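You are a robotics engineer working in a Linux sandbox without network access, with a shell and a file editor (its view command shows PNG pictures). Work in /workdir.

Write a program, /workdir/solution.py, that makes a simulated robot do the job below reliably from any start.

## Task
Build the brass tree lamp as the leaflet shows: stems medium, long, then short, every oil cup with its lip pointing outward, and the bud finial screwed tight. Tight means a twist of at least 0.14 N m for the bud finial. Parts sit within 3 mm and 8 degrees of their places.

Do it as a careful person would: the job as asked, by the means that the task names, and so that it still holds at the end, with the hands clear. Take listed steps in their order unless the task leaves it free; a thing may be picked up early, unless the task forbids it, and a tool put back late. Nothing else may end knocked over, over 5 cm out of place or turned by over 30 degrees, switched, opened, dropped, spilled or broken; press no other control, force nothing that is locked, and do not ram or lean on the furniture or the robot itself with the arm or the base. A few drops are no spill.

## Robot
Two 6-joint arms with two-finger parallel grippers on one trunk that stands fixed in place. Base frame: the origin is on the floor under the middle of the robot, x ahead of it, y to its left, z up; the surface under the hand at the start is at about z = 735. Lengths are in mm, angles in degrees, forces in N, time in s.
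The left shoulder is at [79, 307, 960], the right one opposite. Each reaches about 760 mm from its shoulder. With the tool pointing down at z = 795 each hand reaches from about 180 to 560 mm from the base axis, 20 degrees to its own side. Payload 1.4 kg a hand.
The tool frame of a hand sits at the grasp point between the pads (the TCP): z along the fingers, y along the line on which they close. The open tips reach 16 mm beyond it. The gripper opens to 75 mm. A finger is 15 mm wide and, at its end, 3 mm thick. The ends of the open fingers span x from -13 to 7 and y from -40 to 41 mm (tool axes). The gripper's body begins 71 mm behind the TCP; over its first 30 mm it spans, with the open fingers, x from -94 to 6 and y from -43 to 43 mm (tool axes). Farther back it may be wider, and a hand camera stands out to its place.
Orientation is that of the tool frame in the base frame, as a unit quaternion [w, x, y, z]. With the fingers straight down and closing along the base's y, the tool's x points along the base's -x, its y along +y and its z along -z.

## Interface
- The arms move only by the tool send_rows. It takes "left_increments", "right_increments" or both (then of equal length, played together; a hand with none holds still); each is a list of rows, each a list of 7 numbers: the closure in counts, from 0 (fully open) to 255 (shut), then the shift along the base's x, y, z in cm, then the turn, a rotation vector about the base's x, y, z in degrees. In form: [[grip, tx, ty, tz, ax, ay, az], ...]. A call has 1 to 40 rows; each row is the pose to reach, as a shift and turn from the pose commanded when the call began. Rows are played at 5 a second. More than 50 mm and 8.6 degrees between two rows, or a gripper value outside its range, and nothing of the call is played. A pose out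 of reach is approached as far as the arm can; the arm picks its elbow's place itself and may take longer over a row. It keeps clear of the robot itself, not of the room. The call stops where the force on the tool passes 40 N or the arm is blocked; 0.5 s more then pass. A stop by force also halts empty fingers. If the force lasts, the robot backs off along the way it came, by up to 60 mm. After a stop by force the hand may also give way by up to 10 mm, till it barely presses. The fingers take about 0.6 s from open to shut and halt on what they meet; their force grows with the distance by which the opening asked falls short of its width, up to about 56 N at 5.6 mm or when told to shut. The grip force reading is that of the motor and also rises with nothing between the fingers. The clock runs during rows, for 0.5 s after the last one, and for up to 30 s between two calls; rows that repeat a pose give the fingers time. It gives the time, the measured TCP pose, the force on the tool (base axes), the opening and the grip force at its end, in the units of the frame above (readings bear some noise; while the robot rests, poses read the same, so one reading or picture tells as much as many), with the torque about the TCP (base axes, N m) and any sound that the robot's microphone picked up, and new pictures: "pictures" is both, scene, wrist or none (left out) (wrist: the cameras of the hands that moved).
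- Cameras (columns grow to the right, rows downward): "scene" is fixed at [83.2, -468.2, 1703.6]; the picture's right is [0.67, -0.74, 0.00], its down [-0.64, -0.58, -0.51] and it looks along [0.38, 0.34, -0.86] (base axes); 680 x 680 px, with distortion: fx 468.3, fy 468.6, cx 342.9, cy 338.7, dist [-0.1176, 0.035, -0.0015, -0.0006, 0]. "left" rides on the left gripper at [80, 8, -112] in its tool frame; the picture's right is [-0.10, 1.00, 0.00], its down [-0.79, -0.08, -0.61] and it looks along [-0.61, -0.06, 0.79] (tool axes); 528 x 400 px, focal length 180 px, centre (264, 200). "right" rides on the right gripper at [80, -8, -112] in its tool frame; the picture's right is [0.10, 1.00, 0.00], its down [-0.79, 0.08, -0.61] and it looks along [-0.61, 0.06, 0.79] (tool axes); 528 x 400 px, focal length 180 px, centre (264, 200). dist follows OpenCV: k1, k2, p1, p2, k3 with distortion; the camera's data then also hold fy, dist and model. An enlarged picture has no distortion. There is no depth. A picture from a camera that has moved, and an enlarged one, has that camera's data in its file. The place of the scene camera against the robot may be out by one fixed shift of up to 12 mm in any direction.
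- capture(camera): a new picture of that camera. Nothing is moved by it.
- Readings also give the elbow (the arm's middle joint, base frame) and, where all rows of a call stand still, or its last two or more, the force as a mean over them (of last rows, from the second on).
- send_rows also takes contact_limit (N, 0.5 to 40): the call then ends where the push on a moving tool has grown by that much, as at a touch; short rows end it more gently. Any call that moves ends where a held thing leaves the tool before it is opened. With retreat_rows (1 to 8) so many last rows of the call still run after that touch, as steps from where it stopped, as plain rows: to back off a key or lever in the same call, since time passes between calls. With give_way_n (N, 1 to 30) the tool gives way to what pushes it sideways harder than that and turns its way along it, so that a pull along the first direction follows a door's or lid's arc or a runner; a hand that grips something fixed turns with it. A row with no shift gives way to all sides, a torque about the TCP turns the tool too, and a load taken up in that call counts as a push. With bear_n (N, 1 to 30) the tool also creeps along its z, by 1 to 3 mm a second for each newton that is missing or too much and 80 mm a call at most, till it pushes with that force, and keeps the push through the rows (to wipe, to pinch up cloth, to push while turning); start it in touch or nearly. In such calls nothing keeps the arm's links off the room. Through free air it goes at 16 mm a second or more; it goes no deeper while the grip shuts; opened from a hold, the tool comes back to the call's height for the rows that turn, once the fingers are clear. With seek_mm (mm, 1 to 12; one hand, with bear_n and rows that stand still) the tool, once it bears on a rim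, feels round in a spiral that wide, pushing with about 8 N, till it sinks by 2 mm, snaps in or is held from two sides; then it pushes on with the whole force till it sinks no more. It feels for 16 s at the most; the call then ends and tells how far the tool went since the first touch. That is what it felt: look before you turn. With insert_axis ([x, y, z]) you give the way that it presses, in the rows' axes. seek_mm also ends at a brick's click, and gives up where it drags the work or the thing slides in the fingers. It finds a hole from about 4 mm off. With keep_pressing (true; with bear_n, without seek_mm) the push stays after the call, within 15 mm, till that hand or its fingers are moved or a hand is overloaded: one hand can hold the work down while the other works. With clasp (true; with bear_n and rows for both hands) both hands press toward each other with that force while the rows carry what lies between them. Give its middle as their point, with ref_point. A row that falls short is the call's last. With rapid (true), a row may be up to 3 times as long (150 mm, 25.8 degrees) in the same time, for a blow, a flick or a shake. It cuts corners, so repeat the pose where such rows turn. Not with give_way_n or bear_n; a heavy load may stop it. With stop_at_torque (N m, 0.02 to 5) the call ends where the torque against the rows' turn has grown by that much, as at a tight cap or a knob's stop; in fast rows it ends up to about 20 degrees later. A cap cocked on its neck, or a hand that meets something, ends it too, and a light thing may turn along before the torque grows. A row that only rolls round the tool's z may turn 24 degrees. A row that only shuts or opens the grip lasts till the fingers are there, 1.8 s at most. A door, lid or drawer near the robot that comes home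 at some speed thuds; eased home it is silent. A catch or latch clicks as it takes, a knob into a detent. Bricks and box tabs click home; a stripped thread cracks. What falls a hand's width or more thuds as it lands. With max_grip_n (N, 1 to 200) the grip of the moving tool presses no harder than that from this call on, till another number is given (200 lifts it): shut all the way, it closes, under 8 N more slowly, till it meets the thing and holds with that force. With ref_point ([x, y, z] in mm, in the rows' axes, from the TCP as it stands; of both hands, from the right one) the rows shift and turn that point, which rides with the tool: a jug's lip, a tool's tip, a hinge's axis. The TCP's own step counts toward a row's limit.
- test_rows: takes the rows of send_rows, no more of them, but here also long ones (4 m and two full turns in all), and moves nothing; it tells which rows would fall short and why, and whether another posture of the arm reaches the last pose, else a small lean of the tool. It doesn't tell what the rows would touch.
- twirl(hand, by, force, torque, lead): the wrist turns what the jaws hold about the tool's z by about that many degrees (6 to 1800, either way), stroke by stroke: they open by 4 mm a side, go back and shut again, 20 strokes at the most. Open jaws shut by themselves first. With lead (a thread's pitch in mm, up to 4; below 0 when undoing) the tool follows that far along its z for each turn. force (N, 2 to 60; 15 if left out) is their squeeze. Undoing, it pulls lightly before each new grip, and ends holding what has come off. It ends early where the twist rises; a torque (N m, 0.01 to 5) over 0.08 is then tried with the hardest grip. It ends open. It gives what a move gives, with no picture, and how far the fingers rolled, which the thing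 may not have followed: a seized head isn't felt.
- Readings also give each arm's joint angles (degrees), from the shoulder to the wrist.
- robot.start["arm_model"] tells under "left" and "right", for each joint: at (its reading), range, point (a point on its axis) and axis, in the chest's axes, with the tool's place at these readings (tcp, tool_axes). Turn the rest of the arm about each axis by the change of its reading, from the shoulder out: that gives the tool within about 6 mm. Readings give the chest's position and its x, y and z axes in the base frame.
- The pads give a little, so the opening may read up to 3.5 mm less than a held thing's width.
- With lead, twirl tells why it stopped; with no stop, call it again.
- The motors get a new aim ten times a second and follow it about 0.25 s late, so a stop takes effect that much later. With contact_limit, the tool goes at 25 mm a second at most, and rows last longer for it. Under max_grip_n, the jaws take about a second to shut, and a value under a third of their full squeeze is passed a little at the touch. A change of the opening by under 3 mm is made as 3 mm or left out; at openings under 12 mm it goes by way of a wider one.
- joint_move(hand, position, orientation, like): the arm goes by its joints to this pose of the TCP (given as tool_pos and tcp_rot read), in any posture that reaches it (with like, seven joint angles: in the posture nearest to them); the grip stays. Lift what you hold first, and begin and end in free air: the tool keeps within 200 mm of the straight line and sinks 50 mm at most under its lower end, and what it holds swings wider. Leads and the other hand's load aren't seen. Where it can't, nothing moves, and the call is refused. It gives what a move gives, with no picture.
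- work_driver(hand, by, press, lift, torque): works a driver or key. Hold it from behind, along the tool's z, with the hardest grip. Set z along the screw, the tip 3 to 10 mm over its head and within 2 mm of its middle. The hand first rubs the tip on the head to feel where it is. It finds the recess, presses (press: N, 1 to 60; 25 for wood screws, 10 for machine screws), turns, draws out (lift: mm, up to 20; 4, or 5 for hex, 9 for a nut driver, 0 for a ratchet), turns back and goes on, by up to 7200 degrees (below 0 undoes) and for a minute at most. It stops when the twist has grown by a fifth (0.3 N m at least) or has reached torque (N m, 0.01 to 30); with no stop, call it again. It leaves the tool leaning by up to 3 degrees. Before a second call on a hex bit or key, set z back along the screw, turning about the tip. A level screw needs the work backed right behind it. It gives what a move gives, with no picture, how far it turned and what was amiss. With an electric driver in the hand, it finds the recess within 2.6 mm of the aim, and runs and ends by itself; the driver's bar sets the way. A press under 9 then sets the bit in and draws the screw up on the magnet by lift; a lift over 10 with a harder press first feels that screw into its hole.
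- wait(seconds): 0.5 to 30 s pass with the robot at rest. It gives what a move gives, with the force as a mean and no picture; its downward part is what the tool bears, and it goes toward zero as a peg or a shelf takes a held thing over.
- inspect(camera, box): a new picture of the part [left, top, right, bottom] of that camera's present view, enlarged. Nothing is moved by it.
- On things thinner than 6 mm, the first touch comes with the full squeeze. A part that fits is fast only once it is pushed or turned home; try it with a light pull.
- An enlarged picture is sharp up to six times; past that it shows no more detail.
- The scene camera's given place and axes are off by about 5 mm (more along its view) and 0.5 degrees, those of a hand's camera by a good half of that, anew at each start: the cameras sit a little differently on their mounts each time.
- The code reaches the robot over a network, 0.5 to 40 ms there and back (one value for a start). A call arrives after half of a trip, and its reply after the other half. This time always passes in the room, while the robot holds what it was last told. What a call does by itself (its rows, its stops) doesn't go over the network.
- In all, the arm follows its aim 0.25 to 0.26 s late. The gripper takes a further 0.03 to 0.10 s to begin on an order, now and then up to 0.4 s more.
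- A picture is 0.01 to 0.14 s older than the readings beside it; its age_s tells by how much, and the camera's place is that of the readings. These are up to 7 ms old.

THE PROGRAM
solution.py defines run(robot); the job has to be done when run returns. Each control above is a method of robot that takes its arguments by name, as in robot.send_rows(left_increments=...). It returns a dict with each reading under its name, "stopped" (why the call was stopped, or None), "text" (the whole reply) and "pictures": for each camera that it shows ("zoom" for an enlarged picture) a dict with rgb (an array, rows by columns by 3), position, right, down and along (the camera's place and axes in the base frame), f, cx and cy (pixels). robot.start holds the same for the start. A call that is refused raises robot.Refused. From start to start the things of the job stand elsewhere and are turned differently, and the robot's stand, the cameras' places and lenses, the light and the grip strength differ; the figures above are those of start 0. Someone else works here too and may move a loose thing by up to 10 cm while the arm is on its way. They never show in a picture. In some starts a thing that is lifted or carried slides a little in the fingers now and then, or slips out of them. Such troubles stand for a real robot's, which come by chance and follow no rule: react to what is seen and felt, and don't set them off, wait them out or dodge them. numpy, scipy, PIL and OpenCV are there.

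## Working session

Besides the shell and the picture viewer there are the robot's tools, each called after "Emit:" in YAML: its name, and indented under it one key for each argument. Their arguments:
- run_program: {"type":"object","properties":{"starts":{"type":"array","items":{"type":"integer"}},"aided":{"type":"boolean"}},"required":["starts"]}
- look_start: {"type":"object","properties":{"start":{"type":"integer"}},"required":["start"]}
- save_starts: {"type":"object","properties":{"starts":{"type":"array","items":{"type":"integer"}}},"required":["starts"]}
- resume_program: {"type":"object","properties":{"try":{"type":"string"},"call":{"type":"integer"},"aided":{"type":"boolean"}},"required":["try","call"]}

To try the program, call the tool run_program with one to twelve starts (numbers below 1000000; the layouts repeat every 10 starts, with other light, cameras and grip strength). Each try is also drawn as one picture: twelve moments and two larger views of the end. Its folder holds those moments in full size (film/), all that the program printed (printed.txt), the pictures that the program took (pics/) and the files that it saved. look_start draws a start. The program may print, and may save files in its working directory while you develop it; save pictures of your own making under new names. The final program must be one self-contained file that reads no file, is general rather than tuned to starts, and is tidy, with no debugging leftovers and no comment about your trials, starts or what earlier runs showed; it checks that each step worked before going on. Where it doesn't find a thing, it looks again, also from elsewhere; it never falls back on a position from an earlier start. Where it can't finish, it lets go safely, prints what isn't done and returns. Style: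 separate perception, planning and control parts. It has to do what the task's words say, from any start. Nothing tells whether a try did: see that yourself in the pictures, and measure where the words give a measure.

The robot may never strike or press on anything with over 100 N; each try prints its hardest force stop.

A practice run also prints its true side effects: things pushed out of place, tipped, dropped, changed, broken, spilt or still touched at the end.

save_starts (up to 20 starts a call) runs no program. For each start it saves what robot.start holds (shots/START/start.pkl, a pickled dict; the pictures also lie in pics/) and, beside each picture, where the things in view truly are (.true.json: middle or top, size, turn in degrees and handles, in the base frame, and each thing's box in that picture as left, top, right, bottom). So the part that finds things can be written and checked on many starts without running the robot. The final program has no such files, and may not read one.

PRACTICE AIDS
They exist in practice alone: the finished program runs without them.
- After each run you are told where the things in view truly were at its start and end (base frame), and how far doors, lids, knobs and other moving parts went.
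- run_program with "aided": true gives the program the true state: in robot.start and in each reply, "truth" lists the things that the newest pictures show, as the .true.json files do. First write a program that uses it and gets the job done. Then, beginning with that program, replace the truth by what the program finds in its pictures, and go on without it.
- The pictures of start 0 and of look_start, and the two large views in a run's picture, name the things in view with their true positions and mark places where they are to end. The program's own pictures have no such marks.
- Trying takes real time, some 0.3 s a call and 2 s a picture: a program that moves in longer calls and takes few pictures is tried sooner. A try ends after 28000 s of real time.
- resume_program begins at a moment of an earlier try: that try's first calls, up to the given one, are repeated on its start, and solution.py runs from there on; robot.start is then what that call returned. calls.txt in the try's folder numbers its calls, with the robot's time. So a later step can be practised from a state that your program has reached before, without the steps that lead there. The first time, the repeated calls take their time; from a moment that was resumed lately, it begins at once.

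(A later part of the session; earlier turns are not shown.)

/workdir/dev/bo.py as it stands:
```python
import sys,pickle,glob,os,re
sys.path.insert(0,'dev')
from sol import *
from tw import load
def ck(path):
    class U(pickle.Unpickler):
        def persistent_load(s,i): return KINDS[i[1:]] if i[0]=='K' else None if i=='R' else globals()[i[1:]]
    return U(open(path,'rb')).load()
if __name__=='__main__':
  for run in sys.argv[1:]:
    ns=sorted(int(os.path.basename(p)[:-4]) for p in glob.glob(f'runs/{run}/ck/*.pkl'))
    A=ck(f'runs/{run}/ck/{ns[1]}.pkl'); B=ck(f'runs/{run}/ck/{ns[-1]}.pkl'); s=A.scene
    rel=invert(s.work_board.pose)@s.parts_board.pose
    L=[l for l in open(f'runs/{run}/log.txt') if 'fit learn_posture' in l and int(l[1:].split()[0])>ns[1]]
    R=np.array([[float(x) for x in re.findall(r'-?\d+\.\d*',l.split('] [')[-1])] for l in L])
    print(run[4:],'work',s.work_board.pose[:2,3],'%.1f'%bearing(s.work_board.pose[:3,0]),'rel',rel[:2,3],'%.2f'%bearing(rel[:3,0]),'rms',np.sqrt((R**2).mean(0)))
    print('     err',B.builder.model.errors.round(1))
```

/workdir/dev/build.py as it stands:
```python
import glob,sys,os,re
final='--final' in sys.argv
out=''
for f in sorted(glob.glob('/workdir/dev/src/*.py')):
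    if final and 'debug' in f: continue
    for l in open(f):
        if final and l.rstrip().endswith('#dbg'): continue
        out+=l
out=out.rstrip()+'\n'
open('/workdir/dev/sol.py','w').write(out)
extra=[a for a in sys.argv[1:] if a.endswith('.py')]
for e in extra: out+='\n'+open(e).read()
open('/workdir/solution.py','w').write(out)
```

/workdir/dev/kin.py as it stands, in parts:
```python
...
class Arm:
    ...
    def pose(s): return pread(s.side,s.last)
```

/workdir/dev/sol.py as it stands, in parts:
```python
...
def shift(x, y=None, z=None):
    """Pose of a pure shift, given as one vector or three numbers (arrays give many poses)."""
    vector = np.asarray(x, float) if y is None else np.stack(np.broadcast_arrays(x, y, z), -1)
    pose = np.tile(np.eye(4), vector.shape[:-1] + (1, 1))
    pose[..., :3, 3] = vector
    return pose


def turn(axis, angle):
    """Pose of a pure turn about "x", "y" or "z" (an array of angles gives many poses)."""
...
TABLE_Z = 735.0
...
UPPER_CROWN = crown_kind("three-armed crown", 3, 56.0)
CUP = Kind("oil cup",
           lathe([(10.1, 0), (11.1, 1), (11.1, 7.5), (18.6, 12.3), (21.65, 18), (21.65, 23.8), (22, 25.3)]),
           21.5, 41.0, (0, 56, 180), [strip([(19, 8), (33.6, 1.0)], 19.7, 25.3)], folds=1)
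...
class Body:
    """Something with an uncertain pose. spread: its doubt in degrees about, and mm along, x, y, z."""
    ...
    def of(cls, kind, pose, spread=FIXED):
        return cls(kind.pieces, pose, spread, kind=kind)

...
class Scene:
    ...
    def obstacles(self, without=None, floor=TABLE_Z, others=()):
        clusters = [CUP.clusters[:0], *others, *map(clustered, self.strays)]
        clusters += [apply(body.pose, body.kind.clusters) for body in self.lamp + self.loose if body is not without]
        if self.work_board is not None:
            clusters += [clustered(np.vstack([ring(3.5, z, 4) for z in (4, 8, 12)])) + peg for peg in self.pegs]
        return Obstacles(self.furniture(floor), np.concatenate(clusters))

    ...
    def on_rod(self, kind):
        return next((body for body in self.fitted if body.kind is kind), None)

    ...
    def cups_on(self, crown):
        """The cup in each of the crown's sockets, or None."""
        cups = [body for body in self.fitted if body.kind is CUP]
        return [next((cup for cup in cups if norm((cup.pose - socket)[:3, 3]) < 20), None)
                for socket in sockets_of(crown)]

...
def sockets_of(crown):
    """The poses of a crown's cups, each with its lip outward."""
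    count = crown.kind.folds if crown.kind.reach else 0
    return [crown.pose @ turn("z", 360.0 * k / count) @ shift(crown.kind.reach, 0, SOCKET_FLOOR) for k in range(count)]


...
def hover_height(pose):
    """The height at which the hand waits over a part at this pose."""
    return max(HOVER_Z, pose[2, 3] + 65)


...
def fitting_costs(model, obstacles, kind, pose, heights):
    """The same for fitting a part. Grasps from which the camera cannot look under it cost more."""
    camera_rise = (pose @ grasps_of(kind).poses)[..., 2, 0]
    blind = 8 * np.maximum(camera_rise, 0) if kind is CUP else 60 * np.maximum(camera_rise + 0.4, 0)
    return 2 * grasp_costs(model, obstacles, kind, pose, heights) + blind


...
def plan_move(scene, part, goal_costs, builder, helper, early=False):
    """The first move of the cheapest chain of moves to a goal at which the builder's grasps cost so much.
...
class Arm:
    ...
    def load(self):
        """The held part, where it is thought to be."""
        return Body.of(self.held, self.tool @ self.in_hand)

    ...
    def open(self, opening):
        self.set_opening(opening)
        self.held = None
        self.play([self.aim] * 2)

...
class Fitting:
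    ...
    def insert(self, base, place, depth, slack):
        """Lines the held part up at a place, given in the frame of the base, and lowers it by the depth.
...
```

View /workdir/runs/032_start2/pics/000_scene.png

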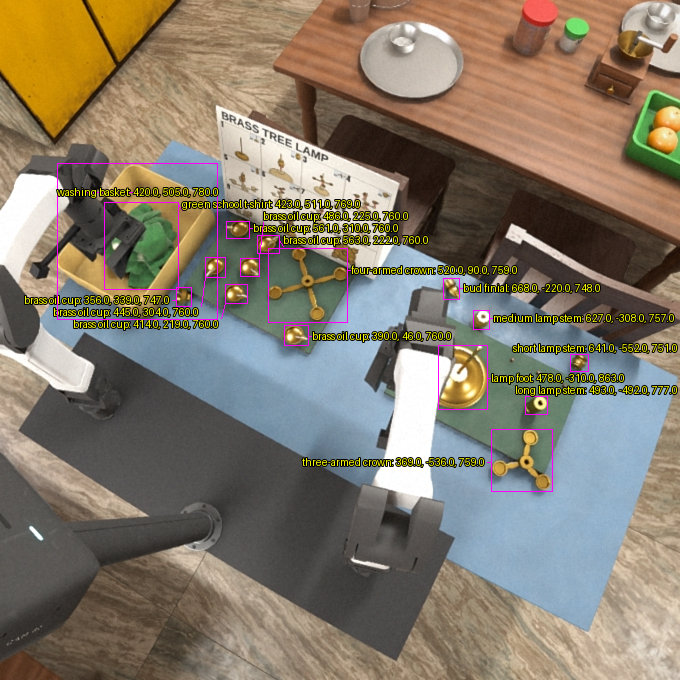

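```bash
cd /workdir; grep -n "TIGHTENING_DRAG" -B1 -A2 dev/src/b_models.py; cat dev/src/y_debug.py | cut -c1-220; python3 -c "
import json;d=json.load(open('shots/2/pics/000_scene.true.json'));print(d.keys());print([t for t in d['things'] if 'crown' in t['name'] or 'foot' in t['name']]); print({k:v for k,v in d.items() if k!='things'})" | cut -c1-1500
```

```text
91-KIT = [CUP] * 7 + STACK
92:TIGHTENING_DRAG = 1.5  # the finial takes the crowns along by about this angle
93:CROWN_YAW = {LOWER_CROWN: 45.0 + TIGHTENING_DRAG, UPPER_CROWN: TIGHTENING_DRAG}
94-
95-MAX_OPENING = 75.0
import pickle, time, os, sys, traceback
np.set_printoptions(precision=2, suppress=True, linewidth=170)
NAMES={'medium lamp stem':MEDIUM,'long lamp stem':LONG,'short lamp stem':SHORT,'four-armed crown':LOWER_CROWN,'three-armed crown':UPPER_CROWN,'brass oil cup':CUP,'bud finial':FINIAL,'lamp foot':FOOT}
class D:
    calls=0; t=0; n=0; shots=[]; truth={}; on=False
def log(*a):
    if D.on: print('[%d %.0fs c%.0f]'%(D.calls,D.t,time.process_time()),*a,file=open('log.txt','a'),flush=True)
class Spy:
    def __init__(s,robot): s.r=robot; s.start=robot.start; s.Refused=robot.Refused; D.on=True; s.note(robot.start)
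    def note(s,r):
        D.t=r.get('time',D.t)
        if r.get('truth'): D.truth=r['truth']
    def __getattr__(s,name):
        def call(**kw):
            r=getattr(s.r,name)(**kw); D.calls+=1; s.note(r)
            if r.get('stopped'): log('STOPPED',r['stopped'])
            if name not in('capture','inspect'): pickle.dump((D.calls,name,kw,{k:v for k,v in r.items() if k not in('pictures',)}),open('calls.pkl','ab'))
            extra=[l for l in r['text'].split('\n') if not l.startswith(('time:','left_','right_','chest','stopped')) and 'joints allow' not in l]
            if extra and name=='send_rows' and any(extra): log('TEXT',' / '.join(extra)[:300])
            return r
        return call
def overlay(p,bodies,clutter=()):
    im=p.rgb.copy()
    for b in bodies:
        pts,uv,n=p.outline(b,p.mask([*clutter,*[o for o in bodies if o is not b and o.colour=='brass']]))
        if not len(pts): continue
        off,w=p.edge_offsets(b.colour,uv,n,3)
        for (u,v),o,ww in zip(uv,off,w): cv2.circle(im,(int(round(u)),int(round(v))),1 if p.focal>250 else 0,(255,0,255) if abs(o)<1.5 and ww>.3 else (255,0,0),-1)
    return im
def show(tag,p,bodies,clutter=()):
    if not D.on: return
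    im=overlay(p,bodies,clutter); cv2.putText(im,'%d %s'%(D.calls,tag),(4,16),0,.5,(255,255,0),1)
    os.makedirs('dbg',exist_ok=True); D.n+=1; cv2.imwrite('dbg/%03d_%d_%s.jpg'%(D.n,D.calls,tag.split()[0]),im[...,::-1],[1,85])
_fit=fit
def fit(pictures,bodies,reaches,clutter=()):
    e0=[p.eye.pose for p in pictures]; _fit(pictures,bodies,reaches,clutter)
    if not D.on: return
    who=sys._getframe(1).f_code.co_name
    if who=='track': who=sys._getframe(3).f_code.co_name
    if who not in('explain_blob','<genexpr>') and reaches[-1]<=3:
        for p,e in zip(pictures,e0): show(who+' '+' '.join('%.2f'%b.match for b in bodies),p,bodies,clutter)
        if who in('learn_posture','find_mount','find_foot','measure_board'): log('  fit',who,np.array([b.match for b in bodies]),*[twist_between(e,p.eye.pose) for p,e in zip(pictures,e0) if max(p.eye.spread)>0])
def describe(m,part):
    u=invert(m.grasp)[:3,2]; T=part.pose@m.grasp
    return '%s(%.0f,%.0f t%.0f) %s c%.0f a=%.0f%s wp=%.0f az=%.0f -> %s'%(part.kind.name,*part.middle[:2],tilt_of(part.pose),m.arm.side[0],m.cost,np.degrees(np.arctan2(-u[0],-u[2])),' END' if abs(u[1])>.9 else '',angle_b
def show_now(shop,arm,tag):
    log(tag,'F',arm.reading('contact_force'),'M',arm.reading('moment'),'lag',arm.lag)
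    show(tag,shop.picture(arm,ring(60,0,8)+arm.tool[:3,3]),shop.scene.lamp+shop.loads)

_play=Arm.play
def play(self,rows,**o):
    c=self.commanded; r=_play(self,rows,**o); want=self.model.read_pose(np.asarray(rows)[-1])
    if D.on: print('[%d %.0fs]'%(D.calls,D.t),self.side[0],len(rows),'lag',twist_between(want,self.read_pose),'F',self.reading('contact_force'),'M',self.reading('moment'),'w %.1f'%self.opening,'q',self.joints.round(),o o
    return r
Arm.play=play
KINDS={k.name:k for k in KIT+[FOOT]}
class Pk(pickle.Pickler):
    def persistent_id(s,o):
        if isinstance(o,Kind): return 'K'+o.name
        if isinstance(o,Spy): return 'R'
        if isinstance(o,type) and o.__name__ in globals() and globals()[o.__name__] is o and o.__module__==Body.__module__: return 'C'+o.__name__
    def reducer_override(s,o):
        if type(o).__module__==Body.__module__ and hasattr(o,'__dict__') and not isinstance(o,type) and not callable(o):
            return (object.__new__,(type(o),),{k:v for k,v in o.__dict__.items() if k!='reply'})
        return NotImplemented
def checkpoint(A,tag):
    log('==== CKPT',tag); os.makedirs('ck',exist_ok=True)
    try:
        with open('ck/%d.pkl'%D.calls,'wb') as f: Pk(f).dump(A)
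    except Exception as e: log('ckpt failed',repr(e))
def restore(robot,path):
    class U(pickle.Unpickler):
        def persistent_load(s,i): return KINDS[i[1:]] if i[0]=='K' else robot if i=='R' else globals()[i[1:]]
    A=U(open(path,'rb')).load(); D.calls=int(os.path.basename(path)[:-4])
    r=robot.start if 'right_tool_pos' in robot.start else robot.wait(seconds=.5)
    for arm in (A.shop.builder,A.shop.helper): arm.reply=r
    return A
RESUME=None
def resumed(robot,A):
    return restore(robot,RESUME) if RESUME else A
dict_keys(['time_s', 'things'])
[{'name': 'four-armed crown', 'centre': [520.0, 90.0, 759.0], 'size': [145.0, 145.0, 24.0], 'yaw': -90.0, 'tilt': 0, 'foot_top_z': [747.0, 771.0], 'box': [268, 248, 347, 322]}, {'name': 'three-armed crown', 'centre': [369.0, -536.0, 759.0], 'size': [129.0, 116.0, 24.0], 'yaw': 159.0, 'tilt': 0, 'foot_top_z': [747.0, 771.0], 'box': [491, 429, 552, 491]}, {'name': 'lamp foot', 'centre': [478.0, -310.0, 863.0], 'size': [146.0, 146.0, 233.0], 'yaw': -90.0, 'tilt': 0, 'foot_top_z': [747.0, 980.0], 'box': [438, 345, 487, 409]}]
{'time_s': 0.0}
```

```bash
cd /workdir && python3 dev/build.py && cat dev/when.py | head -30
```

```text
"""when.py RUN...: calls in which a fitted cup or crown moved while not being handled"""
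import sys; sys.path.insert(0,'dev')
from tw import *
for run in sys.argv[1:]:
    C=load(run); last={}; print('==',run)
    for n in sorted(C):
        for t in C[n][2].get('truth') or []:
            if t['name']=='brass oil cup' and t['centre'][2]>840 and t.get('tilt',0)<3:
                c=np.array(t['centre'],float); key=next((k for k in last if np.linalg.norm(np.array(k)-c)<14),None)
                if key and abs((t['yaw']-last[key][1]+180)%360-180)>=3 and n-last[key][2]>12: print(' ',last[key][0],'->',n,key,last[key][1],'->',t['yaw'],c)
                key=key or tuple(c); last[key]=(n,t['yaw'],last.get(key,(0,0,n))[2])
```

Emit:
run_program:
  starts: [977,165,272]
  aided: true

```text
start 977: the program ran to its end; ended at 1292 s after 922 calls; force stops 0; side effects: none; picture: runs/035_start977/film.png
truly, at the start (base frame, mm): medium lamp stem middle [642.0, -250.0, 753.0], turned -125.0 degrees; four-armed crown middle [520.0, 140.0, 759.0], turned -90.0 degrees; brass oil cup middle [416.0, 360.0, 760.0], turned 60.0 degrees; brass oil cup middle [487.0, 366.0, 760.0], turned 100.0 degrees; brass oil cup middle [561.0, 360.0, 760.0], turned 110.0 degrees; brass oil cup middle [398.0, 84.0, 760.0], turned -155.0 degrees; long lamp stem middle [573.0, -425.0, 777.0], turned -90.0 degrees; three-armed crown middle [442.0, -451.0, 759.0], turned -23.0 degrees; brass oil cup middle [349.0, 273.0, 747.0], turned -128.0 degrees; brass oil cup middle [486.0, 275.0, 760.0], turned -110.0 degrees; brass oil cup middle [563.0, 259.0, 760.0], turned -180.0 degrees; short lamp stem middle [342.0, -344.0, 751.0], turned 97.0 degrees; bud finial middle [616.0, -358.0, 752.0], turned 2.0 degrees; lamp foot middle [478.0, -260.0, 863.0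], turned -90.0 degrees; green school t-shirt middle [423.0, 561.0, 769.0], its own corners (two of the hem, then the upper outer ends) [[436.0, 528.0, 745.0], [440.0, 554.0, 740.0], [508.0, 619.0, 740.0], [321.0, 534.0, 740.0]], the middle of its top edge [405.0, 605.0, 741.0], 22% lying open; washing basket middle [420.0, 555.0, 780.0], turned 0.0 degrees
truly, at the end (base frame, mm): medium lamp stem middle [477.0, -261.0, 809.0], turned -177.0 degrees; four-armed crown middle [477.0, -261.0, 843.0], turned -179.0 degrees; brass oil cup middle [538.0, -262.0, 932.0], turned 0.0 degrees; brass oil cup middle [419.0, -322.0, 848.0], turned -134.0 degrees; brass oil cup middle [446.0, -207.0, 932.0], turned 119.0 degrees; brass oil cup middle [540.0, -319.0, 848.0], turned -45.0 degrees; long lamp stem middle [477.0, -261.0, 885.0], turned -64.0 degrees; three-armed crown middle [470.0, -249.0, 927.0], turned 30.0 degrees; brass oil cup middle [445.0, -315.0, 932.0], turned -120.0 degrees; brass oil cup middle [416.0, -201.0, 848.0], turned 137.0 degrees; brass oil cup middle [536.0, -199.0, 848.0], turned 46.0 degrees; short lamp stem middle [477.0, -261.0, 953.0], turned 104.0 degrees; bud finial middle [478.0, -261.0, 993.0], turned -58.0 degrees; green school t-shirt middle [423.0, 561.0, 769.0], its own corners (two of the hem, then the upper outer ends) [[436.0, 528.0, 745.0], [440.0, 554.0, 740.0], [508.0, 619.0, 740.0], [321.0, 534.0, 740.0]], the middle of its top edge [405.0, 605.0, 741.0], 22% lying open; washing basket middle [420.0, 555.0, 780.0], turned 0.0 degrees; lamp foot middle [478.0, -261.0, 863.0], turned -91.0 degrees
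Setback in fitting the four-armed crown: the bud finial needs another grasp
Setback in fitting the four-armed crown: the four-armed crown and its place are not to be seen
Setback in setting a cup on the three-armed crown: the oil cup is not where it was
The lamp is built and the finial is tight.

start 165: the program ran to its end; ended at 1127 s after 794 calls; force stops 0; side effects: none; picture: runs/035_start165/film.png
truly, at the start (base frame, mm): medium lamp stem middle [624.0, -253.0, 757.0], turned 11.0 degrees; four-armed crown middle [520.0, 190.0, 759.0], turned -90.0 degrees; brass oil cup middle [416.0, 410.0, 760.0], turned 60.0 degrees; brass oil cup middle [487.0, 416.0, 760.0], turned 100.0 degrees; brass oil cup middle [561.0, 410.0, 760.0], turned 110.0 degrees; brass oil cup middle [385.0, 154.0, 760.0], turned 43.0 degrees; long lamp stem middle [343.0, -342.0, 750.0], turned -89.0 degrees; three-armed crown middle [482.0, -438.0, 759.0], turned 121.0 degrees; brass oil cup middle [352.0, 319.0, 747.0], turned -95.0 degrees; brass oil cup middle [459.0, 307.0, 760.0], turned 160.0 degrees; brass oil cup middle [563.0, 322.0, 760.0], turned -30.0 degrees; short lamp stem middle [640.0, -457.0, 751.0], turned -78.0 degrees; bud finial middle [586.0, -154.0, 760.0], turned 170.0 degrees; lamp foot middle [478.0, -210.0, 863.0], turned -90.0 degrees; green school t-shirt middle [423.0, 611.0, 769.0], its own corners (two of the hem, then the upper outer ends) [[436.0, 578.0, 745.0], [440.0, 604.0, 740.0], [508.0, 669.0, 740.0], [321.0, 584.0, 740.0]], the middle of its top edge [405.0, 655.0, 741.0], 22% lying open; washing basket middle [420.0, 605.0, 780.0], turned 0.0 degrees
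truly, at the end (base frame, mm): medium lamp stem middle [477.0, -210.0, 809.0], turned -25.0 degrees; four-armed crown middle [478.0, -211.0, 843.0], turned -89.0 degrees; brass oil cup middle [539.0, -210.0, 932.0], turned 0.0 degrees; brass oil cup middle [418.0, -273.0, 848.0], turned -134.0 degrees; brass oil cup middle [445.0, -265.0, 932.0], turned -121.0 degrees; brass oil cup middle [537.0, -149.0, 848.0], turned 45.0 degrees; long lamp stem middle [477.0, -210.0, 885.0], turned -101.0 degrees; three-armed crown middle [470.0, -222.0, 927.0], turned 150.0 degrees; brass oil cup middle [446.0, -157.0, 932.0], turned 119.0 degrees; brass oil cup middle [416.0, -150.0, 848.0], turned 135.0 degrees; brass oil cup middle [539.0, -271.0, 848.0], turned -46.0 degrees; short lamp stem middle [477.0, -210.0, 953.0], turned 126.0 degrees; bud finial middle [478.0, -210.0, 993.0], turned -51.0 degrees; lamp parts board middle [488.0, 280.0, 741.0], turned -90.0 degrees; green school t-shirt middle [423.0, 611.0, 769.0], its own corners (two of the hem, then the upper outer ends) [[436.0, 578.0, 745.0], [440.0, 604.0, 740.0], [508.0, 669.0, 740.0], [321.0, 584.0, 740.0]], the middle of its top edge [405.0, 655.0, 741.0], 22% lying open; washing basket middle [420.0, 605.0, 780.0], turned 0.0 degrees
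Setback in fitting the four-armed crown: the four-armed crown needs another grasp
The lamp is built and the finial is tight.

start 272: the program ran to its end; ended at 3455 s after 2933 calls; force stops 0; side effects: none; picture: runs/035_start272/film.png
truly, at the start (base frame, mm): medium lamp stem middle [627.0, -308.0, 757.0], turned -52.0 degrees; four-armed crown middle [520.0, 90.0, 759.0], turned -90.0 degrees; brass oil cup middle [356.0, 339.0, 747.0], turned 55.0 degrees; brass oil cup middle [445.0, 304.0, 760.0], turned 176.0 degrees; brass oil cup middle [561.0, 310.0, 760.0], turned 110.0 degrees; brass oil cup middle [390.0, 46.0, 760.0], turned -81.0 degrees; long lamp stem middle [493.0, -492.0, 777.0], turned -43.0 degrees; three-armed crown middle [369.0, -536.0, 759.0], turned 159.0 degrees; brass oil cup middle [414.0, 219.0, 760.0], turned -80.0 degrees; brass oil cup middle [486.0, 225.0, 760.0], turned -110.0 degrees; brass oil cup middle [563.0, 222.0, 760.0], turned -30.0 degrees; short lamp stem middle [641.0, -552.0, 751.0], turned -99.0 degrees; bud finial middle [668.0, -220.0, 748.0], turned -67.0 degrees; green school t-shirt middle [423.0, 511.0, 769.0], its own corners (two of the hem, then the upper outer ends) [[436.0, 478.0, 745.0], [440.0, 504.0, 740.0], [508.0, 569.0, 740.0], [321.0, 484.0, 740.0]], the middle of its top edge [405.0, 555.0, 741.0], 22% lying open; washing basket middle [420.0, 505.0, 780.0], turned 0.0 degrees; lamp foot middle [478.0, -310.0, 863.0], turned -90.0 degrees
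truly, at the end (base frame, mm): medium lamp stem middle [477.0, -310.0, 809.0], turned -22.0 degrees; four-armed crown middle [478.0, -310.0, 843.0], turned -177.0 degrees; brass oil cup middle [449.0, -364.0, 932.0], turned -118.0 degrees; brass oil cup middle [543.0, -369.0, 848.0], turned -42.0 degrees; brass oil cup middle [538.0, -308.0, 932.0], turned 2.0 degrees; brass oil cup middle [536.0, -245.0, 848.0], turned 47.0 degrees; long lamp stem middle [477.0, -310.0, 885.0], turned -88.0 degrees; three-armed crown middle [471.0, -322.0, 927.0], turned 152.0 degrees; brass oil cup middle [421.0, -375.0, 848.0], turned -133.0 degrees; brass oil cup middle [186.0, 26.0, 748.0], turned 87.0 degrees; brass oil cup middle [414.0, -253.0, 848.0], turned 138.0 degrees; short lamp stem middle [641.0, -552.0, 751.0], turned -99.0 degrees; bud finial middle [394.0, -111.0, 748.0], turned -149.0 degrees; green school t-shirt middle [423.0, 511.0, 769.0], its own corners (two of the hem, then the upper outer ends) [[436.0, 478.0, 745.0], [440.0, 504.0, 740.0], [508.0, 569.0, 740.0], [321.0, 484.0, 740.0]], the middle of its top edge [405.0, 555.0, 741.0], 22% lying open; washing basket middle [420.0, 505.0, 780.0], turned 0.0 degrees; lamp foot middle [478.0, -310.0, 863.0], turned -90.0 degrees
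Setback in fitting the medium stem: the medium stem does not line up
Setback in setting a cup on the four-armed crown: the oil cup slipped out of the fingers
Setback in setting a cup on the four-armed crown: the oil cup is not under the hand
Setback in setting a cup on the three-armed crown: the oil cup is not where it was
Setback in setting a cup on the three-armed crown: the oil cup is not where it was
Setback in setting a cup on the three-armed crown: no oil cup is to be found
Setback in setting a cup on the three-armed crown: no oil cup is to be found
Setback in setting a cup on the three-armed crown: no oil cup is to be found
Setback in setting a cup on the three-armed crown: no oil cup is to be found
Setback in setting a cup on the three-armed crown: no way to take the oil cup
Setback in setting a cup on the three-armed crown: no oil cup is to be found
Setback in setting a cup on the three-armed crown: no oil cup is to be found
Setback in setting a cup on the three-armed crown: no oil cup is to be found
Setback in setting a cup on the three-armed crown: no oil cup is to be found
Setback in setting a cup on the three-armed crown: no oil cup is to be found
Setback in setting a cup on the three-armed crown: no oil cup is to be found
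Setback in setting a cup on the three-armed crown: no oil cup is to be found
Setback in setting a cup on the three-armed crown: no oil cup is to be found
Setback in setting a cup on the three-armed crown: no oil cup is to be found
Setback in setting a cup on the three-armed crown: no oil cup is to be found
Setback in setting a cup on the three-armed crown: no oil cup is to be found
Setback in setting a cup on the three-armed crown: no oil cup is to be found
Setback in setting a cup on the three-armed crown: no oil cup is to be found
Setback in setting a cup on the three-armed crown: no oil cup is to be found
Setback in setting a cup on the three-armed crown: no oil cup is to be found
Setback in setting a cup on the three-armed crown: no oil cup is to be found
Not done: setting a cup on the three-armed crown; fitting the short stem; fitting the bud finial; tightening the finial
```

```bash
cd /workdir; n=$(grep -n "no oil cup is to be found" runs/035_start272/log.txt | head -1 | cut -d: -f1); grep -n "MOVE\|SETBACK\|found\|look \|in hand\|gripped\|STOP\|down F\|STRAY" runs/035_start272/log.txt | awk -F: -v n=$n '$1<n+3' | tail -n 32 | cut -c1-200; grep -n "found oil\|MOVE" runs/035_start272/log.txt | awk -F: -v n=$n '$1>n' | cut -c1-160 | head; cat dev/tw.py | head -12
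```

```text
446:[936 1143s c189] look oil cup 0.55 [-0.26  2.51  1.43  0.68  0.71 -2.3 ]
447:[936 1143s c189] SETBACK the oil cup is not where it was 
451:[942 1149s c192]   found oil cup [364.22 324.5  748.96] tilt 60 yaw 51 match 0.73
454:[948 1156s c198]   found oil cup [365.35 322.9  748.59] tilt 56 yaw 54 match 0.67
479:[1021 1244s c208] MOVE oil cup(365,323 t56) l c37 a=-51 wp=8 az=-68 -> (400,39 t0)
481:[1024 1248s c210] look oil cup 0.47 [  6.49 -14.74   7.28   3.25   6.54   1.59]
482:[1024 1248s c210] SETBACK the oil cup is not where it was 
486:[1030 1254s c212]   found oil cup [364.11 323.31 749.69] tilt 60 yaw 51 match 0.69
489:[1036 1260s c215]   found oil cup [365.2  323.36 748.64] tilt 56 yaw 55 match 0.70
514:[1109 1348s c223] MOVE oil cup(365,323 t56) l c44 a=-90 wp=38 az=-73 -> (291,-7 t56)
516:[1112 1353s c224] look oil cup 0.79 [-2.5   1.78  0.12 -1.25 -0.66 -0.33]
517:[1114 1355s c224] look oil cup 0.74 [ 0.94  0.33 -0.33  0.22 -0.56  0.56]
518:[1117 1360s c224] gripped oil cup width 40.5 of 41.0 [-0.33 -0.1   0.19 -0.65  1.09 -0.37]
519:[1119 1362s c224] in hand oil cup 0.81 [-5.23 -0.82  0.58 -1.18  0.06  0.36] width 40.5
521:[1124 1368s c224] in hand oil cup 0.76 [ 0.12 -1.31 -0.7   0.    0.11 -0.01] width 40.5
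522:[1127 1371s c224] down F [ 0.1 -1.8  0.2] M [-0.07 -0.03  0.04] lag [-0.11  0.07  0.09 -0.2   1.1  -1.5 ]
523:[1131 1374s c225] look oil cup 0.76 [-0.92  2.82  0.13  1.88  2.84 -2.22]
524:[1131 1374s c225] MOVE oil cup(294,6 t57) l c19 a=-24 wp=33 az=-101 -> (472,15 t0)
526:[1134 1377s c225] look oil cup 0.89 [-0.12 -1.81 -1.25  0.08 -4.05 -4.86]
527:[1136 1379s c225] look oil cup 0.94 [ 0.06 -1.08  1.22  1.06 -1.12 -0.07]
528:[1139 1384s c225] gripped oil cup width 40.5 of 41.0 [-0.29  0.21 -0.04 -0.47  0.49 -0.04]
529:[1141 1386s c225] in hand oil cup 0.86 [ 2.26  4.16 -3.07 -0.27 -0.6   0.62] width 40.5
531:[1146 1394s c226] in hand oil cup 0.78 [-0.23 -1.48 -0.38  0.95  0.3  -2.51] width 40.5
532:[1149 1397s c226] down F [ 1.5 -1.1 -0.2] M [0.01 0.05 0.  ] lag [ 0.21  0.12  0.06 -0.4   1.1  -1.5 ]
533:[1153 1400s c226] look oil cup 0.93 [-0.02  0.07  0.08 -3.06  1.15 -2.65]
534:[1153 1400s c226] MOVE oil cup(469,16 t0) r c5 a=24 wp=24 az=10 -> goal
536:[1157 1411s c227] look oil cup 0.92 [-0.09 -0.72 -0.86  3.17  7.55  1.44]
537:[1159 1413s c227] look oil cup 0.88 [-0.06 -0.09  0.28 -1.03  1.64 -0.65]
538:[1162 1418s c227] gripped oil cup width 41.8 of 41.0 [-0.19 -0.   -0.43 -0.07 -0.11  0.87]
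539:[1164 1420s c227] in hand oil cup 0.70 [ 0.14  0.4   0.22 -0.68 -0.04 -0.99] width 41.8
540:[1166 1426s c228] in hand oil cup 0.73 [ 0.18 -0.47  0.4  -0.44  0.01  0.55] width 41.8
577:[1261 1524s c239] SETBACK no oil cup is to be found 
687:[1565 1880s c290]   found oil cup [568.69 391.14 747.63] tilt 178 yaw -133 match 0.51
import pickle,sys,re,numpy as np
def load(run):
    out={}
    with open(f'/workdir/runs/{run}/calls.pkl','rb') as f:
        while True:
            try: n,name,kw,r=pickle.load(f)
            except EOFError: break
            out[n]=(name,kw,r)
    return out
if __name__=='__main__':
  for run in sys.argv[1:]:
    C=load(run); L=open(f'/workdir/runs/{run}/log.txt').read().split('\n'); on=False; print('=====',run); tw=[]
```

```bash
cd /workdir && grep -n "MOVE\|SETBACK\|found\|STOP\|STRAY" runs/035_start272/log.txt | sed -n 14,60p | cut -c1-170; python3 - <<'E'
import sys; sys.path.insert(0,'dev')
from tw import *
C=load('035_start272'); seen=set()
for n in sorted(C):
    for t in C[n][2].get('truth') or []:
        if t['name']=='brass oil cup' and t['centre'][0]<340 and t['centre'][2]<770:
            k=tuple(t['centre'])
            if k not in seen: seen.add(k); print(n,k,t['tilt'],t['yaw'])
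E
```

```text
41:[61 72s c74] MOVE medium stem(625,-316 t0) r c17 a=45 wp=45 az=-43 -> (412,-439 t0)
51:[83 129s c76] MOVE medium stem(414,-440 t0) r c7 a=57 wp=57 az=-20 -> goal
54:[86 130s c76] STRAY [ 680.83 -138.59  755.  ] area 359 cut 0.0 scale 0.60
77:[124 162s c78] SETBACK the medium stem does not line up 
84:[143 184s c80]   found medium stem [ 395.15 -133.79  756.84] tilt 0 yaw 2 match 0.95
87:[149 189s c80]   found medium stem [ 395.22 -134.73  756.64] tilt 0 yaw -2 match 0.96
90:[152 191s c81] MOVE medium stem(395,-135 t0) r c12 a=56 wp=55 az=38 -> goal
110:[182 227s c84] MOVE bud finial(668,-230 t91) r c26 a=-28 END wp=49 az=-35 -> (387,-89 t90)
117:[195 248s c84] STRAY [ 712.51 -190.19  755.  ] area 993 cut 0.0 scale 0.48
121:[206 258s c85] MOVE four-armed crown(526,76 t0) r c15 a=57 wp=57 az=84 -> goal
137:[236 293s c89] MOVE oil cup(394,40 t0) r c7 a=16 wp=16 az=-51 -> goal
142:[246 313s c90] STOPPED stopped in row 5 (right hand): the held thing left the tool; the commanded pose is now the measured one
143:[246 313s c90] SETBACK the oil cup slipped out of the fingers 
147:[255 325s c92]   found oil cup [390.    41.95 759.82] tilt 0 yaw -87 match 0.94
150:[261 331s c96]   found oil cup [390.43  40.69 758.63] tilt 0 yaw -87 match 0.90
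151:[261 331s c98] MOVE oil cup(461,290 t0) l c14 a=-8 wp=8 az=-5 -> (280,39 t0)
161:[283 362s c101] MOVE oil cup(279,39 t0) r c5 a=16 wp=16 az=90 -> goal
184:[321 404s c106] MOVE oil cup(496,215 t0) l c14 a=-8 wp=8 az=68 -> (280,39 t0)
187:[324 413s c106] STRAY [537.48 376.5  755.  ] area 2127 cut 8.9 scale 0.59
195:[343 437s c109] MOVE oil cup(278,39 t0) r c5 a=16 wp=16 az=70 -> goal
199:[349 450s c110] SETBACK the oil cup is not under the hand 
229:[436 546s c124] MOVE oil cup(390,41 t0) l c14 a=8 wp=8 az=-87 -> (400,39 t0)
239:[458 573s c127] MOVE oil cup(396,36 t0) r c5 a=16 wp=16 az=0 -> goal
282:[567 698s c142] MOVE oil cup(421,212 t0) r c12 a=39 wp=39 az=70 -> goal
325:[676 824s c158] MOVE oil cup(567,209 t0) l c13 a=24 wp=24 az=-32 -> (292,3 t0)
335:[698 850s c160] MOVE oil cup(289,4 t0) r c4 a=24 wp=24 az=-270 -> goal
354:[730 890s c163] MOVE long stem(486,-497 t0) r c4 a=56 wp=55 az=48 -> goal
370:[761 926s c165] MOVE three-armed crown(366,-524 t0) r c10 a=51 wp=51 az=8 -> goal
412:[873 1062s c180]   found oil cup [568.65 391.98 747.74] tilt 178 yaw -134 match 0.51
415:[879 1070s c182] MOVE oil cup(572,289 t0) l c17 a=-24 wp=24 az=-112 -> (292,3 t0)
425:[901 1100s c184] MOVE oil cup(292,2 t0) r c4 a=24 wp=24 az=-260 -> goal
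444:[933 1138s c187] MOVE oil cup(365,323 t56) l c28 a=-51 wp=13 az=-72 -> (400,39 t0)
447:[936 1143s c189] SETBACK the oil cup is not where it was 
451:[942 1149s c192]   found oil cup [364.22 324.5  748.96] tilt 60 yaw 51 match 0.73
454:[948 1156s c198]   found oil cup [365.35 322.9  748.59] tilt 56 yaw 54 match 0.67
479:[1021 1244s c208] MOVE oil cup(365,323 t56) l c37 a=-51 wp=8 az=-68 -> (400,39 t0)
482:[1024 1248s c210] SETBACK the oil cup is not where it was 
486:[1030 1254s c212]   found oil cup [364.11 323.31 749.69] tilt 60 yaw 51 match 0.69
489:[1036 1260s c215]   found oil cup [365.2  323.36 748.64] tilt 56 yaw 55 match 0.70
514:[1109 1348s c223] MOVE oil cup(365,323 t56) l c44 a=-90 wp=38 az=-73 -> (291,-7 t56)
524:[1131 1374s c225] MOVE oil cup(294,6 t57) l c19 a=-24 wp=33 az=-101 -> (472,15 t0)
534:[1153 1400s c226] MOVE oil cup(469,16 t0) r c5 a=24 wp=24 az=10 -> goal
577:[1261 1524s c239] SETBACK no oil cup is to be found 
605:[1340 1617s c249] SETBACK no oil cup is to be found 
633:[1419 1709s c260] SETBACK no oil cup is to be found 
661:[1498 1798s c269] SETBACK no oil cup is to be found 
671:[1522 1821s c279]   found bud finial [ 394.08 -121.17  747.84] tilt 90 yaw 64 match 0.84
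275 (277.0, 54.0, 767.0) 2 70.0
277 (278.0, 54.0, 761.0) 0 71.0
278 (275.0, 55.0, 750.0) 1 71.0
279 (277.0, 54.0, 750.0) 1 70.0
281 (276.0, 54.0, 748.0) 0 71.0
292 (275.0, 54.0, 748.0) 0 69.0
335 (274.0, 57.0, 765.0) 1 91.0
337 (276.0, 55.0, 760.0) 0 91.0
338 (275.0, 54.0, 750.0) 1 91.0
339 (274.0, 55.0, 750.0) 1 91.0
341 (274.0, 55.0, 748.0) 0 91.0
348 (218.0, 37.0, 748.0) 0 88.0
350 (186.0, 26.0, 748.0) 0 87.0
690 (287.0, 10.0, 766.0) 0 -89.0
692 (285.0, 11.0, 761.0) 0 -89.0
693 (285.0, 12.0, 752.0) 0 -89.0
694 (285.0, 13.0, 752.0) 0 -89.0
696 (285.0, 13.0, 748.0) 0 -89.0
707 (283.0, 12.0, 748.0) 0 -89.0
893 (289.0, 22.0, 766.0) 0 101.0
895 (287.0, 21.0, 760.0) 1 101.0
896 (288.0, 20.0, 752.0) 1 101.0
897 (288.0, 20.0, 753.0) 1 101.0
899 (287.0, 19.0, 748.0) 0 102.0
910 (289.0, 19.0, 748.0) 0 101.0
1123 (293.0, 18.0, 763.0) 56 22.0
1125 (295.0, 17.0, 757.0) 55 22.0
1126 (295.0, 18.0, 749.0) 54 22.0
1127 (295.0, 18.0, 747.0) 54 22.0
1129 (295.0, 19.0, 747.0) 56 21.0
1139 (294.0, 19.0, 747.0) 53 27.0
```

```bash
cd /workdir && cat dev/pc.py; ls runs/035_start272/film; cat > dev/tc4.py <<'E'
from pr import *
run='/workdir/runs/035_start272'
ns=sorted(int(os.path.basename(p)[:-4]) for p in glob.glob(f'{run}/ck/*.pkl'))
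A=ck(f'{run}/ck/1261.pkl'); sc=A.scene; shop=A.shop; sc.strays=[]; sc.failed_grasps=[]
print(sc.work_board.pose[:3,3],shop.builder.model.base[:3,3],shop.helper.model.base[:3,3])
s=[s for s,c in zip(sockets_of(sc.on_rod(UPPER_CROWN)),sc.cups_on(sc.on_rod(UPPER_CROWN))) if c is None][0]
goal=fitting_costs(shop.builder.model,sc.obstacles(),CUP,s,[hover_height(s)]); L=list(sc.loose)
for x in (180,195,210,240):
  out=[]
  for y in (-450,-300,-200,-100,0,100,200,300):
    p=Body.of(CUP,shift(x,y,TABLE_Z)@turn('z',87.)); sc.loose=L+[p]; m=plan_move(sc,p,goal,*shop.arms); out.append('%5s'%('NONE' if m is None else '%s%.0f'%(m.arm.side[0],m.cost)))
  print(x,*out,flush=True)
E
cd dev && timeout 500 python3 tc4.py
```

```text
"""pc.py RUN first last [cols]: montage of the pictures of these calls"""
import sys,glob,cv2,numpy as np
run,a,b=sys.argv[1],int(sys.argv[2]),int(sys.argv[3]); cols=int(sys.argv[4]) if len(sys.argv)>4 else 4
L=[l.split() for l in open(f'runs/{run}/calls.txt')]
shots=[int(l[0]) for l in L if l[3] in('inspect','capture')]
fs=[f for f in sorted(glob.glob(f'runs/{run}/pics/*.png'),key=lambda f:int(f.split('/')[-1].split('_')[0])) if not f.split('/')[-1].startswith('000')]
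print(len(shots),len(fs))
t=[]
for n,f in zip(shots,fs):
    if a<=n<=b:
        im=cv2.resize(cv2.imread(f),(1600//cols,1600//cols*400//528)); cv2.putText(im,f'{n} '+f.split('/')[-1],(3,14),0,.5,(0,0,255),2); t.append(im)
while len(t)%cols: t.append(t[0]*0)
cv2.imwrite('/tmp/a.png',np.vstack([np.hstack(t[i:i+cols]) for i in range(0,len(t),cols)]))
00_0s.png
01_105s.png
02_170s.png
03_339s.png
04_527s.png
05_898s.png
06_1109s.png
07_1513s.png
08_1871s.png
09_2577s.png
10_3009s.png
11_3455s.png
[ 482.74 -384.05  747.  ] [  47.46 -292.79  951.45] [ 71.78 291.91 948.79]
180  NONE  NONE  NONE  NONE  NONE  NONE  NONE  NONE
195   r23   r22   r23   r23   l23   l23   l22   l22
210   r17   r17   r17   r18   l18   l17   l17   l17
240    r5    r5    r6    r8    r8   l13   l14   l14
```

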